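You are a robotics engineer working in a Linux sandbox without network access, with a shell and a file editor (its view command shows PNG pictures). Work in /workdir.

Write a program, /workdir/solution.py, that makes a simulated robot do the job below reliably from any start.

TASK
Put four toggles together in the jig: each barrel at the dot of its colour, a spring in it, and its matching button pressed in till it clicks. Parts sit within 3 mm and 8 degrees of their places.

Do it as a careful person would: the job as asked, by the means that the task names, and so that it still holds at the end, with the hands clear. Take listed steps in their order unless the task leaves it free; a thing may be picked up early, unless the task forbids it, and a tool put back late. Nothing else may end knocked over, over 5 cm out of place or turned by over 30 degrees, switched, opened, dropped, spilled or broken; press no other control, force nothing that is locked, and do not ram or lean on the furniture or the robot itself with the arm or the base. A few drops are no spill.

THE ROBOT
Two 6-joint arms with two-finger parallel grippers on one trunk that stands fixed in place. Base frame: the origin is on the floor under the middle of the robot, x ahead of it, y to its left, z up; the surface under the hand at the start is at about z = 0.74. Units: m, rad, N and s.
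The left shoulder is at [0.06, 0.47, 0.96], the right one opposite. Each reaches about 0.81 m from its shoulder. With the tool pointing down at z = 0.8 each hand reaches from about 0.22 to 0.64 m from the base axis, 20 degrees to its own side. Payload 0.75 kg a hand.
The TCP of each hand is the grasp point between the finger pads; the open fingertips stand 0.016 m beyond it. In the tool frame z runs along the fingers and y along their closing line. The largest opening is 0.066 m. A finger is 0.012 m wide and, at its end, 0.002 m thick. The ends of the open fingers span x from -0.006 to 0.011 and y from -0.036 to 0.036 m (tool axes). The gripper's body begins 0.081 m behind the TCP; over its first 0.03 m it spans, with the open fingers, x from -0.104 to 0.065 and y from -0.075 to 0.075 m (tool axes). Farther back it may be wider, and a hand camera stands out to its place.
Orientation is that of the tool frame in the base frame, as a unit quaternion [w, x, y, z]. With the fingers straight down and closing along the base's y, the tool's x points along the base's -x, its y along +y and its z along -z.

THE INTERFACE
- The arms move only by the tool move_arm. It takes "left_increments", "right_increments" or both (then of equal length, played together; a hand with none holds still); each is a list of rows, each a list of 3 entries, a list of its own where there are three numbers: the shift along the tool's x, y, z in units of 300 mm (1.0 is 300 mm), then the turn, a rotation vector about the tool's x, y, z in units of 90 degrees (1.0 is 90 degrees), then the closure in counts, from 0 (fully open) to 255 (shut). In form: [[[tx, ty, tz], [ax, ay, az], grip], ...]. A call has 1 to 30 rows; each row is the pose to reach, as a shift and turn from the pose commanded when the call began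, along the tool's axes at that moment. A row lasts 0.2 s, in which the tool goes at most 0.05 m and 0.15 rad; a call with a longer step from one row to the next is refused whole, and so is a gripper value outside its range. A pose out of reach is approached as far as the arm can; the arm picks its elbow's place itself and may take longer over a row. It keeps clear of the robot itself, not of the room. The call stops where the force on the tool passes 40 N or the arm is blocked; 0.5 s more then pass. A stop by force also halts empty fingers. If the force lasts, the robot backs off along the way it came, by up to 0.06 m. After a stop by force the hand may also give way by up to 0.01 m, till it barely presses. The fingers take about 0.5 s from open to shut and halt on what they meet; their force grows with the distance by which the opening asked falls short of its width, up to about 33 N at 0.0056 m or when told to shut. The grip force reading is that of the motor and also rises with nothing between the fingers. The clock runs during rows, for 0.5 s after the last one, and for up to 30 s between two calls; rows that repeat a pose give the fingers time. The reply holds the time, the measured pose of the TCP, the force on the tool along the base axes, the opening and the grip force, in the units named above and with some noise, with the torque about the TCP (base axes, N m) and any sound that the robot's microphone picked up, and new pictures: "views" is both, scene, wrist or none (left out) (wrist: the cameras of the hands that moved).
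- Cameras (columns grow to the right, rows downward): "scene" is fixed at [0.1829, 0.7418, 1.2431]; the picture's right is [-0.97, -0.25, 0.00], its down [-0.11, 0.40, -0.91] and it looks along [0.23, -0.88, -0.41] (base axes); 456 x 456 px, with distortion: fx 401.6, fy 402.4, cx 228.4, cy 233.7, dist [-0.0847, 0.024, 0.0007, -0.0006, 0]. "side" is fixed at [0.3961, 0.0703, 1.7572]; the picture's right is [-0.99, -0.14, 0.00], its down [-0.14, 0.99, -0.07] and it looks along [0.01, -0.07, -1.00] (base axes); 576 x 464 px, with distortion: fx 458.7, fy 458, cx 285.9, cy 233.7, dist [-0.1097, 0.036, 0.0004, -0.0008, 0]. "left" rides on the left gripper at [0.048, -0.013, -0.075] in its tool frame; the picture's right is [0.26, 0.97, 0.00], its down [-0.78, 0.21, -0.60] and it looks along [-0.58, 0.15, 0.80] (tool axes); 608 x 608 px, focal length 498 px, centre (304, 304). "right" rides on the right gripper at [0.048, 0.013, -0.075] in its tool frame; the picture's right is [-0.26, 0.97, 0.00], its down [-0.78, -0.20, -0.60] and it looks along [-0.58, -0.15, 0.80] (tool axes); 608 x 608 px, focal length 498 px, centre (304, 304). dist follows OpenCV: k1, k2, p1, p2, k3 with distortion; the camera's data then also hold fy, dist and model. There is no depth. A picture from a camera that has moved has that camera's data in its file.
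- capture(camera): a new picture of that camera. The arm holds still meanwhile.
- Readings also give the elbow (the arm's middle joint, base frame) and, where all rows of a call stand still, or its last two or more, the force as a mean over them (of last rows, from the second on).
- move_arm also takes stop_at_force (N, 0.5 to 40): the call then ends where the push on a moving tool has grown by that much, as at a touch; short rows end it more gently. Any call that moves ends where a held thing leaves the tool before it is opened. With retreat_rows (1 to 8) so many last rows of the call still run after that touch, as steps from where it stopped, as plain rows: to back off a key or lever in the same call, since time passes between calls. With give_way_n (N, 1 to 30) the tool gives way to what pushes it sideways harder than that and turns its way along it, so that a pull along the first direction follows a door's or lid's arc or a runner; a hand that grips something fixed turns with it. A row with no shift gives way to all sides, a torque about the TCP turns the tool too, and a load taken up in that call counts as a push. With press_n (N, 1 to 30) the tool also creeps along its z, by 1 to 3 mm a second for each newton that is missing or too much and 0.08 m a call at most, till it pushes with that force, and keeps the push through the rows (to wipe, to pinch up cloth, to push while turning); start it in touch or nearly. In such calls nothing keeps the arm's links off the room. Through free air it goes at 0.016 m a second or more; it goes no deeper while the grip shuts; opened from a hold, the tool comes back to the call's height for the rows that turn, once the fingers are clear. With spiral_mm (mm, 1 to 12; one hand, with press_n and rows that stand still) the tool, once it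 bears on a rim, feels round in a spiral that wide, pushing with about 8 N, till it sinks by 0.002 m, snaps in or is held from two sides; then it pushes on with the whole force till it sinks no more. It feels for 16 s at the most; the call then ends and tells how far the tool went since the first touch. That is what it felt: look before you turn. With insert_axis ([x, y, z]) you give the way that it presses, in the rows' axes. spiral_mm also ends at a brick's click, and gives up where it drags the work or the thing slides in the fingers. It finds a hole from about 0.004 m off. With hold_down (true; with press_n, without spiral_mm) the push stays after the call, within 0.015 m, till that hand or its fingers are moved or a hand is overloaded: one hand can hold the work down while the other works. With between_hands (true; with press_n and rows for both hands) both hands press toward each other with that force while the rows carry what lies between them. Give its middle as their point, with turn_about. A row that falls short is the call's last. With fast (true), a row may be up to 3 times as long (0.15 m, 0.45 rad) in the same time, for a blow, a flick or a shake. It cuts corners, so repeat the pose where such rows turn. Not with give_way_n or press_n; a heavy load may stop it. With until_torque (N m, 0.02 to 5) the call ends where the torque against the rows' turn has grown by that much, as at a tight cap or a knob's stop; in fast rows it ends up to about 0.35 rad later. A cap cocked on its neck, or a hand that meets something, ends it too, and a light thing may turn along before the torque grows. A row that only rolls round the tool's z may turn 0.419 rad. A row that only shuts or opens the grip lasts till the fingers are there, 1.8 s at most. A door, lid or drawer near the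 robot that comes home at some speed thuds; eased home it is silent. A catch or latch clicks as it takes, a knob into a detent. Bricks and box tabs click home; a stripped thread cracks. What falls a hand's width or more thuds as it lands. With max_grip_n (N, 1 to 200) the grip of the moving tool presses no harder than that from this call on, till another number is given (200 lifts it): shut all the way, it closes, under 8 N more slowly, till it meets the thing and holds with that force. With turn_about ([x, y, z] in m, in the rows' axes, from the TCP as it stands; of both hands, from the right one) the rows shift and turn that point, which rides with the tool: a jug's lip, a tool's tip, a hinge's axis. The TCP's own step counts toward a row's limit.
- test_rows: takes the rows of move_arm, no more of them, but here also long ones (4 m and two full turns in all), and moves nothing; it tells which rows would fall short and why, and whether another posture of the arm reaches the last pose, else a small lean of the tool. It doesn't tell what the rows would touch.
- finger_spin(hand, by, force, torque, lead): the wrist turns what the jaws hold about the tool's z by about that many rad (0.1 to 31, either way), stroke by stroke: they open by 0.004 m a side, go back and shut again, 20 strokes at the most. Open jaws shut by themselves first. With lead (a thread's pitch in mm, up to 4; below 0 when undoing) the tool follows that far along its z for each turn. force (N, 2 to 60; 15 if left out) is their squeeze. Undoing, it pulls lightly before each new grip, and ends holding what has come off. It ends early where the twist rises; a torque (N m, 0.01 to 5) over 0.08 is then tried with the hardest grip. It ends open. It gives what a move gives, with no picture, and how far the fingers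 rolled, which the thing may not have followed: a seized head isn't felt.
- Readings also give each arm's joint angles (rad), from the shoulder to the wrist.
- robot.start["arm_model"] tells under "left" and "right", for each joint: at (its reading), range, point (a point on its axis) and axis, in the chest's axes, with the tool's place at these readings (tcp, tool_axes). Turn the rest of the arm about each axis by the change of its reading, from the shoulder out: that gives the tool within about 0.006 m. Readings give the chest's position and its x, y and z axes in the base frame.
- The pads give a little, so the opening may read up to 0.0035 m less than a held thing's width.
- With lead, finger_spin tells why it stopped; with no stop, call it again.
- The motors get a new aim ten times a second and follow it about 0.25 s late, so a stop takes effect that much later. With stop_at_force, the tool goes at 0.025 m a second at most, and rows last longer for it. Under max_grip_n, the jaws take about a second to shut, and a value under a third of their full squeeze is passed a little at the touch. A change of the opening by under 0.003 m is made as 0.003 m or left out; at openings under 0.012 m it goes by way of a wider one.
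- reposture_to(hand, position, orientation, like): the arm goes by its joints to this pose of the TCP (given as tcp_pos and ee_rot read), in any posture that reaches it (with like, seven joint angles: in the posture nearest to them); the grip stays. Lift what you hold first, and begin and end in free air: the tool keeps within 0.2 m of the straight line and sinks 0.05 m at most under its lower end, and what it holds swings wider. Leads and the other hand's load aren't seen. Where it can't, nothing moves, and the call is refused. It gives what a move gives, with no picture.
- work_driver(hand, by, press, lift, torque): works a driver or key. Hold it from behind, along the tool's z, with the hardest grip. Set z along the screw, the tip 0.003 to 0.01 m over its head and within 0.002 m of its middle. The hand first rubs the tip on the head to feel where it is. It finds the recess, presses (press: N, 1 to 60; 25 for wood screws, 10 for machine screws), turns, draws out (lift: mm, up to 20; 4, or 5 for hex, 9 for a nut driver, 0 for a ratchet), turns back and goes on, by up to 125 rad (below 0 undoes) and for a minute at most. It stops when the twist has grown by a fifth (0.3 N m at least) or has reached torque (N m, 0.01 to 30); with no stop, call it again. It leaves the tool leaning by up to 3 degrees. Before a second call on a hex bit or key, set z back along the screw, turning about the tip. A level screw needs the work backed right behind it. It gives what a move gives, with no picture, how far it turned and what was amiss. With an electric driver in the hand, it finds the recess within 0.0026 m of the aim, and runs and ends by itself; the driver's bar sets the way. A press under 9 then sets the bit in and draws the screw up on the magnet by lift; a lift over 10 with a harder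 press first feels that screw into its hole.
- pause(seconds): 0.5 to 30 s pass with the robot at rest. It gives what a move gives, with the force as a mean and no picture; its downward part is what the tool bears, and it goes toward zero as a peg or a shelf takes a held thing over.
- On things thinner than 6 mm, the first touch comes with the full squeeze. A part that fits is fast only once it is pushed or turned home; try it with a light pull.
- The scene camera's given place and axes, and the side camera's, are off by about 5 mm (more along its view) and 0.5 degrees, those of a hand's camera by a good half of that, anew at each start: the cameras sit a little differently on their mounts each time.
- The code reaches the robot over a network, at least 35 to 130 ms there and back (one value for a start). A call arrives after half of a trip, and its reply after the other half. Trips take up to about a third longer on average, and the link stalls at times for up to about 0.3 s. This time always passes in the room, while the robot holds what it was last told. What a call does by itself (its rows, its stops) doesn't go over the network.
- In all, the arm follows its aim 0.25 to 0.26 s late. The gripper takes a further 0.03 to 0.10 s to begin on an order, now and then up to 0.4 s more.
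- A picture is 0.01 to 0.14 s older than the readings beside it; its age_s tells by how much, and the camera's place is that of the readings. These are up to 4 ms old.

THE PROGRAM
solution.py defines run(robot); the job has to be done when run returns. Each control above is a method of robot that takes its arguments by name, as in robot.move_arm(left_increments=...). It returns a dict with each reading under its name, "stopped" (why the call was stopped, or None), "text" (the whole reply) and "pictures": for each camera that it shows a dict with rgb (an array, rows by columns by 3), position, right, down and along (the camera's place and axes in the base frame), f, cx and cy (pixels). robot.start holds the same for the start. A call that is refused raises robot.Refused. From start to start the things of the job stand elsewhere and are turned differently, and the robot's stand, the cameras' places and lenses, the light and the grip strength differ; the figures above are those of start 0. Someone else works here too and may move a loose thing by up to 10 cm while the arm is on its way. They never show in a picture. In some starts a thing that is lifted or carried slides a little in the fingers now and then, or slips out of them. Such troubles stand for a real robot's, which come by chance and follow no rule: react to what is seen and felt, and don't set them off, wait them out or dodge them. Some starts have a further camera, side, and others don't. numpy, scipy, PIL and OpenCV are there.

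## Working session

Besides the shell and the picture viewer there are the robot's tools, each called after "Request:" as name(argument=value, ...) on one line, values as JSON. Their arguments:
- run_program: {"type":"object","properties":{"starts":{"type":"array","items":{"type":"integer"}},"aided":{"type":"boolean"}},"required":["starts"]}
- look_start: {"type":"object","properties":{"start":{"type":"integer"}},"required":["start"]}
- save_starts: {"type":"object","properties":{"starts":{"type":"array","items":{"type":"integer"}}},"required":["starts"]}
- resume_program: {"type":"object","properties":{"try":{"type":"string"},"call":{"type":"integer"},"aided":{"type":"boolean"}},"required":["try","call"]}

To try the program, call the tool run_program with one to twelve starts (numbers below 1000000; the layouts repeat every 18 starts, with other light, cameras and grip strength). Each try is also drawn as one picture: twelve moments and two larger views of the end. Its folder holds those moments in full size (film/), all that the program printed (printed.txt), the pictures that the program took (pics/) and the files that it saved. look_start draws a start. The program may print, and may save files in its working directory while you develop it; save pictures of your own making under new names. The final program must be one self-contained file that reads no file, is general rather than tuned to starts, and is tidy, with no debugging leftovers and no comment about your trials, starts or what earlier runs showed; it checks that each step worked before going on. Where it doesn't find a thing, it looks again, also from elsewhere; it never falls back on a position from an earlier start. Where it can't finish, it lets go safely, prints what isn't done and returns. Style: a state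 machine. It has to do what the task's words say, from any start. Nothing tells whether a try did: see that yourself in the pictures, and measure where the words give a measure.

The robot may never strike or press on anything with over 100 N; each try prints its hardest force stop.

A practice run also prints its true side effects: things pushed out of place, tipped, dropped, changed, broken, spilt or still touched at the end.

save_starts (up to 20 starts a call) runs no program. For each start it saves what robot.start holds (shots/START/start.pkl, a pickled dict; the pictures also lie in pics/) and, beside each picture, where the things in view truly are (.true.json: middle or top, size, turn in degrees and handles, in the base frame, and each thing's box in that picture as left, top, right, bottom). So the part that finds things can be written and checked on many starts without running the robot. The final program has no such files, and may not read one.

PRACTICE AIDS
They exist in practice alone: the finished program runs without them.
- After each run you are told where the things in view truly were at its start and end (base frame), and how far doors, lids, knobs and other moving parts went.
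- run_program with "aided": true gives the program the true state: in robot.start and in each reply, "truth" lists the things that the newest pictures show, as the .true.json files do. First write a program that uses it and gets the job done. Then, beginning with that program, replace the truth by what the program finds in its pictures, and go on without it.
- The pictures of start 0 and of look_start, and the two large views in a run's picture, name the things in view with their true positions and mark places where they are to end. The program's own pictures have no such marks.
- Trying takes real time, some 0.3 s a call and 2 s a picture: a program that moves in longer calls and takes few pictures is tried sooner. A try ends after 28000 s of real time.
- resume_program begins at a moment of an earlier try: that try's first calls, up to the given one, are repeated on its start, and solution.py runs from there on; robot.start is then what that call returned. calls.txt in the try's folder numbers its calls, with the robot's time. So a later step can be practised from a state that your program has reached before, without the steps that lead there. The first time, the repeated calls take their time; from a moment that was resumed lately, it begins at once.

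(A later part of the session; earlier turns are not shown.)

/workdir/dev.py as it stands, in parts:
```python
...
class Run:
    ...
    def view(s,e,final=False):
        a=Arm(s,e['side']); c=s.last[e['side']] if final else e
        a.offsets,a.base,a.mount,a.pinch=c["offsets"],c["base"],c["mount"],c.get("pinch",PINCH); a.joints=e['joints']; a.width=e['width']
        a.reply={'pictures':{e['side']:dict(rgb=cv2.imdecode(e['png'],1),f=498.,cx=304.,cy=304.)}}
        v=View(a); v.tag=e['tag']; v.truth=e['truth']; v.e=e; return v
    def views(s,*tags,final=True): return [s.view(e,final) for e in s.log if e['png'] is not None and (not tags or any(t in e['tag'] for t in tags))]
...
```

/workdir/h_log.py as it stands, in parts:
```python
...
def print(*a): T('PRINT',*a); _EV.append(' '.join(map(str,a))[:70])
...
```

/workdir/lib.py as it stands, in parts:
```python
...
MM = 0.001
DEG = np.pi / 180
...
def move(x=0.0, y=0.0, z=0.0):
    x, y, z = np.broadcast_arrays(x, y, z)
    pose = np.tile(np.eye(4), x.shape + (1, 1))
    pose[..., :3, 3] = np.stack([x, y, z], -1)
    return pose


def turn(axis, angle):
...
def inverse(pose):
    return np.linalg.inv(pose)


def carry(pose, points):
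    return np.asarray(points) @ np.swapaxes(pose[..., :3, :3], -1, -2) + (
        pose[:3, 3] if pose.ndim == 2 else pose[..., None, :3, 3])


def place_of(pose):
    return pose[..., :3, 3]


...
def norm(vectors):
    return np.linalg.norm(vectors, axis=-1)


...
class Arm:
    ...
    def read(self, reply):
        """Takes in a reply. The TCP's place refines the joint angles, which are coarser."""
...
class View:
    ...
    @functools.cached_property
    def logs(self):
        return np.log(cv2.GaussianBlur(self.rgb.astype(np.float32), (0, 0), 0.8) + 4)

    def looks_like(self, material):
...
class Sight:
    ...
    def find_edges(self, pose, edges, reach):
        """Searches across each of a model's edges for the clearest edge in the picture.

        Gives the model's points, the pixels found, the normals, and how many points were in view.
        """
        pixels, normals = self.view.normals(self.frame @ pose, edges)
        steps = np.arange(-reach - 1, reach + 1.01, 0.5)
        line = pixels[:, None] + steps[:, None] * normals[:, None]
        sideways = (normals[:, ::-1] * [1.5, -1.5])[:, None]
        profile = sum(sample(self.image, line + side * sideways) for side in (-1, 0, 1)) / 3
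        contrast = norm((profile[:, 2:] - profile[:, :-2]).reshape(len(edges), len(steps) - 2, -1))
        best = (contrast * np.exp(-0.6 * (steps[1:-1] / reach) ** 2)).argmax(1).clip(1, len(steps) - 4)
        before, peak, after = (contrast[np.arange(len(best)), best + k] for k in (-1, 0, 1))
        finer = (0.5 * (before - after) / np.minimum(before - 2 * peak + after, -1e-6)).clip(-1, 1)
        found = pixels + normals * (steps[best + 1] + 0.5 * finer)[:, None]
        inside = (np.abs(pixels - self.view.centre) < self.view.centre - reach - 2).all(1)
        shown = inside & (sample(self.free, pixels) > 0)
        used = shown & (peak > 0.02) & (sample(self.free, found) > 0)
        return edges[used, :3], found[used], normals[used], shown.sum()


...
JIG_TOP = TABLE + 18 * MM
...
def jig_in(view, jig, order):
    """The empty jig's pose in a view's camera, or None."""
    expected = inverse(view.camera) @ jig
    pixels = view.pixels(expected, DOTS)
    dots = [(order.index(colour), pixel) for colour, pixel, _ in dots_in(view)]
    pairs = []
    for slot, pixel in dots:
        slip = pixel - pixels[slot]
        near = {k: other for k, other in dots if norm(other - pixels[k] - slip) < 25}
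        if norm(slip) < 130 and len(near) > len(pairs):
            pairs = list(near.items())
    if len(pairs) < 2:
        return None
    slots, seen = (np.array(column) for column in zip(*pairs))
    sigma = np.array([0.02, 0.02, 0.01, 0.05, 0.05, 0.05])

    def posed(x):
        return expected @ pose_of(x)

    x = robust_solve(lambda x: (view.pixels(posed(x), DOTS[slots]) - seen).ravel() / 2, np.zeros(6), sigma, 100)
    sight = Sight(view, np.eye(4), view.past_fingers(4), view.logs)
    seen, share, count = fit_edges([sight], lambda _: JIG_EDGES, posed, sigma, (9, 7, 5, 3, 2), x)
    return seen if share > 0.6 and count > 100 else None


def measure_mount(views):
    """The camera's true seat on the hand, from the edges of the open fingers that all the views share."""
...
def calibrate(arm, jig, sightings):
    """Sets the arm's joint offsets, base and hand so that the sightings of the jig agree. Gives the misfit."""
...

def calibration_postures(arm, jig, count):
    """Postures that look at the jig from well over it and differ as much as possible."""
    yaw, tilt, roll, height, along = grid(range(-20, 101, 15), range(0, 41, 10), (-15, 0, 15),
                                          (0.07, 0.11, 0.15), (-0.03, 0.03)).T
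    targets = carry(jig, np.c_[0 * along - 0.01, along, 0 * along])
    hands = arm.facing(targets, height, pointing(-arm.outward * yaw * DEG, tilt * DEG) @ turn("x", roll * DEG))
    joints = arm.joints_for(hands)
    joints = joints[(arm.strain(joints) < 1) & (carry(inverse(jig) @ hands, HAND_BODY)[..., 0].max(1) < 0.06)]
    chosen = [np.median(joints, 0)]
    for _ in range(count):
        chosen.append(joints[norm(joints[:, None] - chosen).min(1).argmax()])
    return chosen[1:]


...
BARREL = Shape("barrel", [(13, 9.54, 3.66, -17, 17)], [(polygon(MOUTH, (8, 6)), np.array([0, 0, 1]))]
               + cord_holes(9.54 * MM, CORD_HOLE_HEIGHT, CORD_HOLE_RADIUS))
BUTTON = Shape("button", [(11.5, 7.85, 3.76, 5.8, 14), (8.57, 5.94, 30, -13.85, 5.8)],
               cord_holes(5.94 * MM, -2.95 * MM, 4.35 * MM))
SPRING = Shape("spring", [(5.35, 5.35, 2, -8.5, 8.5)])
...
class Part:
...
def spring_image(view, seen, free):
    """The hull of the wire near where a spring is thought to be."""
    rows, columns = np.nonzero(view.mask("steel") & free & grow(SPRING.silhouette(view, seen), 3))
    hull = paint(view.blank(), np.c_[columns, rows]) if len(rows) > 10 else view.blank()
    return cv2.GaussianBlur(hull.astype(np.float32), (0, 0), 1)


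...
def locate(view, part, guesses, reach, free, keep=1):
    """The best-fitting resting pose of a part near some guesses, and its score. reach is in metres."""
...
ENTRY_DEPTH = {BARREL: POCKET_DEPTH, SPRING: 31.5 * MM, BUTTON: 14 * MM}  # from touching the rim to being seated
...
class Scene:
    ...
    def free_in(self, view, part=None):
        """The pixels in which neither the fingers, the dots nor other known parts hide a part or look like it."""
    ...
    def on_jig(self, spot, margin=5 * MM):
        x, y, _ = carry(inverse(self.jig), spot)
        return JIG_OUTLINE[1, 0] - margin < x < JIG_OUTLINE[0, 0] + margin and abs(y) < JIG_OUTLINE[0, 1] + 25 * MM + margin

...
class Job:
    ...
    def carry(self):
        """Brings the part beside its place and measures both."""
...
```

View /workdir/pics/a.png

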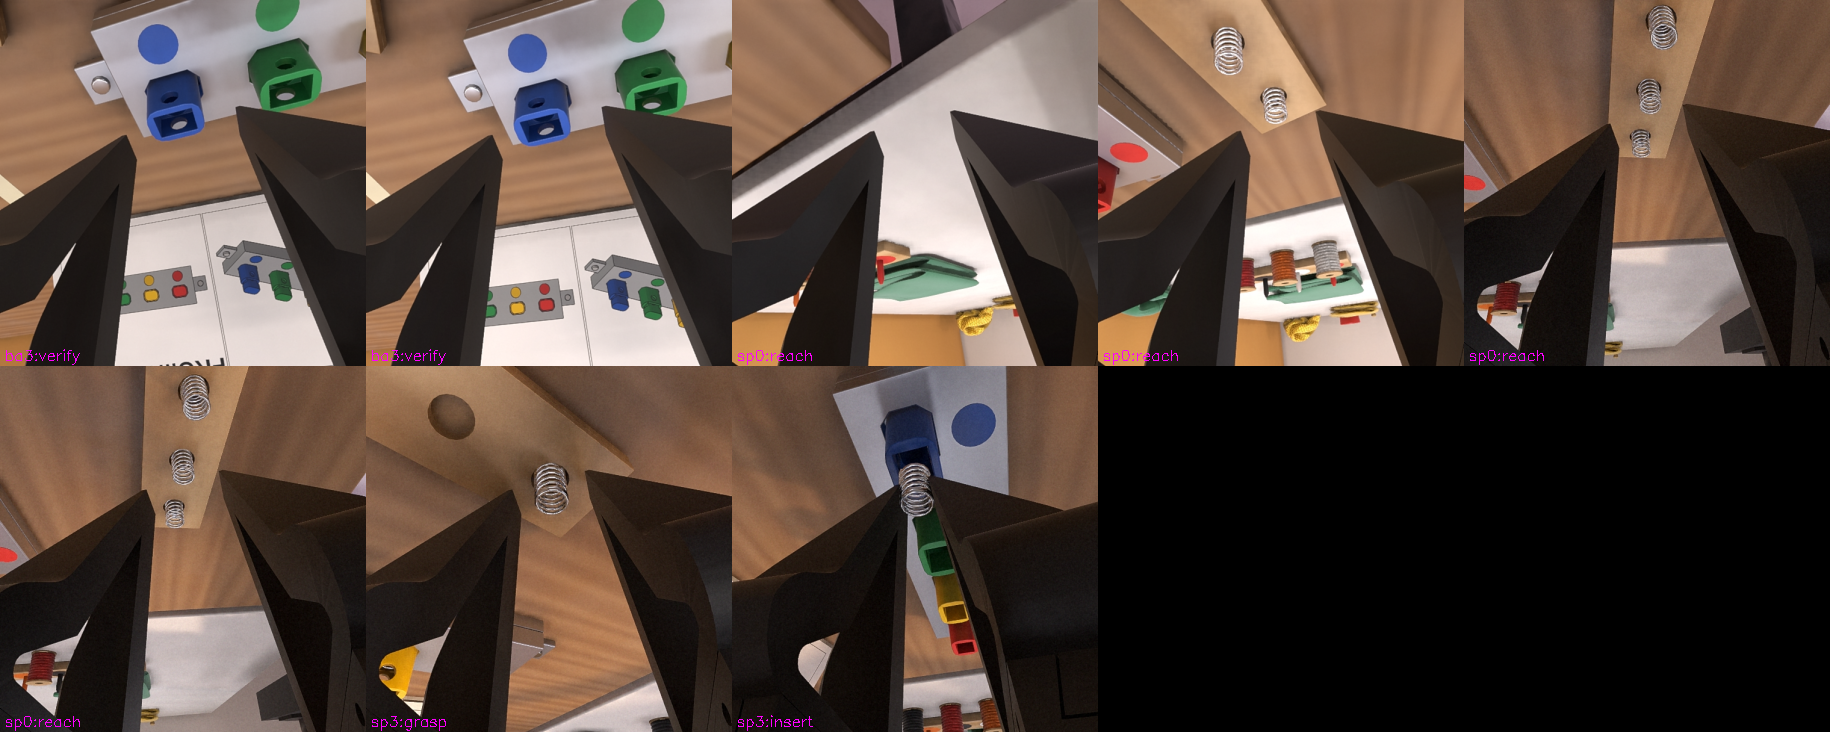

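```bash
cd /workdir && python3 - <<'E'
def sub(f,a,b,n=1):
    s=open(f).read(); assert a in s,(f,a); open(f,'w').write(s.replace(a,b) if n==0 else s.replace(a,b,n))
V='src/30_view.py'
sub(V,'''    def logs(self):
        return np.log(cv2.GaussianBlur(self.rgb.astype(np.float32), (0, 0), 0.8) + 4)
''','''    def smooth(self):
        return cv2.GaussianBlur(self.rgb.astype(np.float32), (0, 0), 0.8) + 4

    @functools.cached_property
    def logs(self):
        return np.log(self.smooth)
''')
sub(V,'''        contrast = norm((profile[:, 2:] - profile[:, :-2]).reshape(len(edges), len(steps) - 2, -1))
''','''        profile = profile.reshape(len(edges), len(steps), -1)
        contrast = norm((profile[:, 2:] - profile[:, :-2]) / (profile.mean(1, keepdims=True) + 1))
''')
for f in('src/40_jig.py','src/50_parts.py','src/70_job.py'):
    s=open(f).read(); s=s.replace(', view.logs)',', view.smooth)'); open(f,'w').write(s)
sub('src/50_parts.py',"cv2.GaussianBlur(hull.astype(np.float32), (0, 0), 1)","cv2.GaussianBlur(hull * np.float32(100), (0, 0), 1) + 50")
sub('src/40_jig.py','''def calibration_postures''','''def jig_between(arms, jigs):
    """The jig's pose that puts both shoulders at their places, given the jig that each arm was calibrated on."""
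    left, right = (carry(inverse(jig), arm.shoulder + arm.base) for arm, jig in zip(arms, jigs))
    middle = (arms[0].shoulder + arms[1].shoulder) / 2
    return (move(*middle[:2], JIG_TOP) @ turn("z", np.arctan2(*(left - right)[:2]))
            @ move(*-(left + right)[:2] / 2))


def calibration_postures''')
E
grep -n "view.logs\|view.smooth" src/*.py | cut -c1-140; python3 build.py h_log.py
cat > ev.py <<'E'
from dev import *
import lib
class Ev(Run):
    """recalibrates from the logged views, in the true frame"""
    def __init__(s,name):
        super().__init__(name); s.arms={}; jig,s.order=s.d['found']
        L=[t for t in s.start['truth'] if t['name']=='oval cord lock'][0]
        s.jig=move(.038+L['centre'][0],.272+L['centre'][1],JIG_TOP); s.fit={}
        for side in('left','right'):
            V=[v for v in s.views('find_jig') if v.arm.side==side]; a=V[0].arm
            for v in V: v.arm=a
            m=measure_mount(V); a.mount=a.mount if m is None else m
            S=[(v,jig_in(v,jig,s.order)) for v in V[3:]]; S=[x for x in S if x[1] is not None]
            s.fit[side]=(len(S),round(calibrate(a,s.jig,S)*1e3,2),(a.base*1e3).round(1)); s.arms[side]=a
        s.W=s.jig@inverse(jig)
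    def seen(s,*tags):
        for v in s.views(*tags):
            v.arm=s.arms[v.arm.side]; yield v
SH={'barrel':BARREL,'button':BUTTON,'spring':SPRING}
def true_parts(v):
    out=[]
    for t in v.truth or []:
        w=t['name'].split()
        if 'toggle' in w and w[-1] in SH:
            p=Part(SH[w[-1]],'steel' if w[-1]=='spring' else w[0],move(*t['centre'])@turn('z',t['yaw']*DEG)); p.tilt=t['tilt']; out.append(p)
    return out
E
cat > t29.py <<'E'
from ev import *
np.set_printoptions(precision=1)
for n in sys.argv[1:]:
    r=Ev(n); print(n,r.fit); R=collections.defaultdict(list)
    for v in r.seen('reach','grasp','verify','carry'):
        st=v.tag.split(':')[1]; sc=Scene(r.jig,r.order); P=true_parts(v); sc.loose=P
        k=v.e['part']; slot=int(v.tag[2])
        want=(BARREL,r.order[slot]) if st=='carry' or (st=='verify' and k[0]=='spring') else (SH[k[0]],k[1])
        if st=='carry' and k[0]=='barrel': continue
        c=[p for p in P if (p.shape,p.material)==want]
        if not c: continue
        p=min(c,key=lambda p:norm(p.place-carry(r.W,place_of(k[2]))))
        if p.shape is SPRING and norm(p.place-carry(r.W,place_of(k[2])))>.015: continue
        p.sunk=(ENTRY_DEPTH[p.shape]-.5*MM) if sc.on_jig(p.place) else {BARREL:0,BUTTON:4.5*MM,SPRING:SS}[p.shape] if (SS:=2*MM) else 0
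        g=move(.002,-.001,0)@p.pose
        pose,s=locate(v,p,[g],6*MM,sc.free_in(v,p))
        if pose is None: print(v.tag,'none'); continue
        e=place_of(pose)-p.place; ray=p.place-place_of(v.camera); ray/=norm(ray)
        R[p.shape.name,st].append(np.r_[e*1e3,e@ray*1e3,norm(e-ray*(e@ray))*1e3,s*100])
    for k,x in sorted(R.items()): print('  ',k,len(x),np.mean(x,0),np.std(x,0))
E
python3 t29.py 009_start7 010_start7 010_start8
```

```text
src/40_jig.py:67:    sight = Sight(view, np.eye(4), view.past_fingers(4), view.smooth)
src/40_jig.py:84:    light = cv2.GaussianBlur(view.logs.max(2), (0, 0), 2)
src/40_jig.py:86:    seen, share, _ = fit_edges([Sight(view, np.eye(4), view.blank() + 1, view.smooth)], lambda _: edges,
src/50_parts.py:173:            sights.append(Sight(view, frame, free, view.smooth))
src/50_parts.py:237:            sight = Sight(view, frame, view.blank() + 1, view.smooth)
src/50_parts.py:262:    logs = view.logs[(spots & view.past_fingers()) > 0]
src/60_plan.py:156:                edges = norm(sample(view.logs, pixels[shown] + [1.5, 0]) - sample(view.logs, pixels[shown] - [1.5, 0])) \
src/60_plan.py:157:                    + norm(sample(view.logs, pixels[shown] + [0, 1.5]) - sample(view.logs, pixels[shown] - [0, 1.5]))
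src/70_job.py:268:            jig, share, count = fit_edges([Sight(view, inverse(view.camera), free, view.smooth)], lambda _: near,
1527 lines
009_start7 {'left': (7, np.float64(0.3), array([-3.4,  0.2,  3.8])), 'right': (7, np.float64(0.48), array([ 7.8, -1.8,  1.3]))}
bu3:reach none
   ('barrel', 'carry') 2 [ 0.2 -0.2  0.2 -0.2  0.4 85.9] [0.4 0.  0.1 0.  0.2 1. ]
   ('barrel', 'grasp') 12 [ 0.9 -0.3 -1.   1.2  0.8 90.4] [0.3 0.4 0.6 0.6 0.2 3.2]
   ('barrel', 'reach') 8 [ 0.8 -0.2 -1.2  1.4  0.8 93.1] [0.5 0.6 0.7 0.8 0.2 2.6]
   ('barrel', 'verify') 6 [ 0.6 -0.  -0.4  0.7  0.6 89.6] [0.7 0.1 0.6 0.7 0.2 4. ]
   ('button', 'grasp') 2 [ 0.3 -0.5 -0.3  0.4  0.5 82.6] [0.  0.  0.  0.  0.  0.1]
   ('button', 'reach') 1 [ 0.2 -0.3 -0.8  0.8  0.2 86. ] [0. 0. 0. 0. 0. 0.]
   ('button', 'verify') 1 [ 0.2 -0.2 -1.3  1.3  0.4 58.5] [0. 0. 0. 0. 0. 0.]
   ('spring', 'grasp') 2 [ 0.3 -0.7  0.2 -0.2  0.7 86.2] [0.  0.1 0.  0.1 0.1 0.7]
   ('spring', 'reach') 9 [ 0.1 -0.6  0.6 -0.6  0.6 89.9] [0.2 0.2 0.3 0.4 0.1 1.6]
010_start7 {'left': (7, np.float64(0.22), array([-2.8,  0.1,  3. ])), 'right': (7, np.float64(0.52), array([ 7.9, -2.7,  1.1]))}
bu0:reach none
   ('barrel', 'carry') 4 [ 0.   0.5 -0.5  0.7  0.4 91.1] [0.3 0.2 0.2 0.1 0.1 0.5]
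   ('barrel', 'grasp') 7 [ 0.9 -0.7 -1.5  1.8  0.7 92.2] [0.3 0.4 0.3 0.2 0.4 1.1]
   ('barrel', 'reach') 5 [ 1.3 -0.3 -2.1  2.5  0.6 94.4] [0.4 0.6 0.3 0.4 0.3 0.6]
   ('barrel', 'verify') 8 [ 0.6  0.2 -0.9  1.1  0.4 90.5] [0.4 0.4 0.6 0.7 0.3 2.6]
   ('spring', 'grasp') 6 [-0.  -1.5  1.3 -2.   0.4 85.7] [0.3 0.7 0.7 0.9 0.2 3.3]
   ('spring', 'reach') 5 [-0.2 -0.8  1.1 -1.4  0.4 89.1] [0.3 0.4 0.4 0.5 0.2 1.3]
010_start8 {'left': (14, np.float64(0.36), array([ 6.6, -1.1,  1.4])), 'right': (10, np.float64(0.32), array([-1.5, -0.8, -0.2]))}
   ('barrel', 'grasp') 8 [ 0.6  0.1 -1.   1.2  1.2 92. ] [0.9 0.8 0.7 0.5 0.4 3.7]
   ('barrel', 'reach') 5 [ 0.9  0.1 -1.8  2.2  1.1 94.1] [0.9 1.1 0.7 0.6 0.3 1.5]
   ('barrel', 'verify') 5 [ 1.3  0.4 -1.   1.5  1.  90.6] [0.3 0.5 0.3 0.3 0.2 0.5]
   ('spring', 'reach') 1 [-0.5 -1.6  0.5 -1.6  0.8 84.2] [0. 0. 0. 0. 0. 0.]
```

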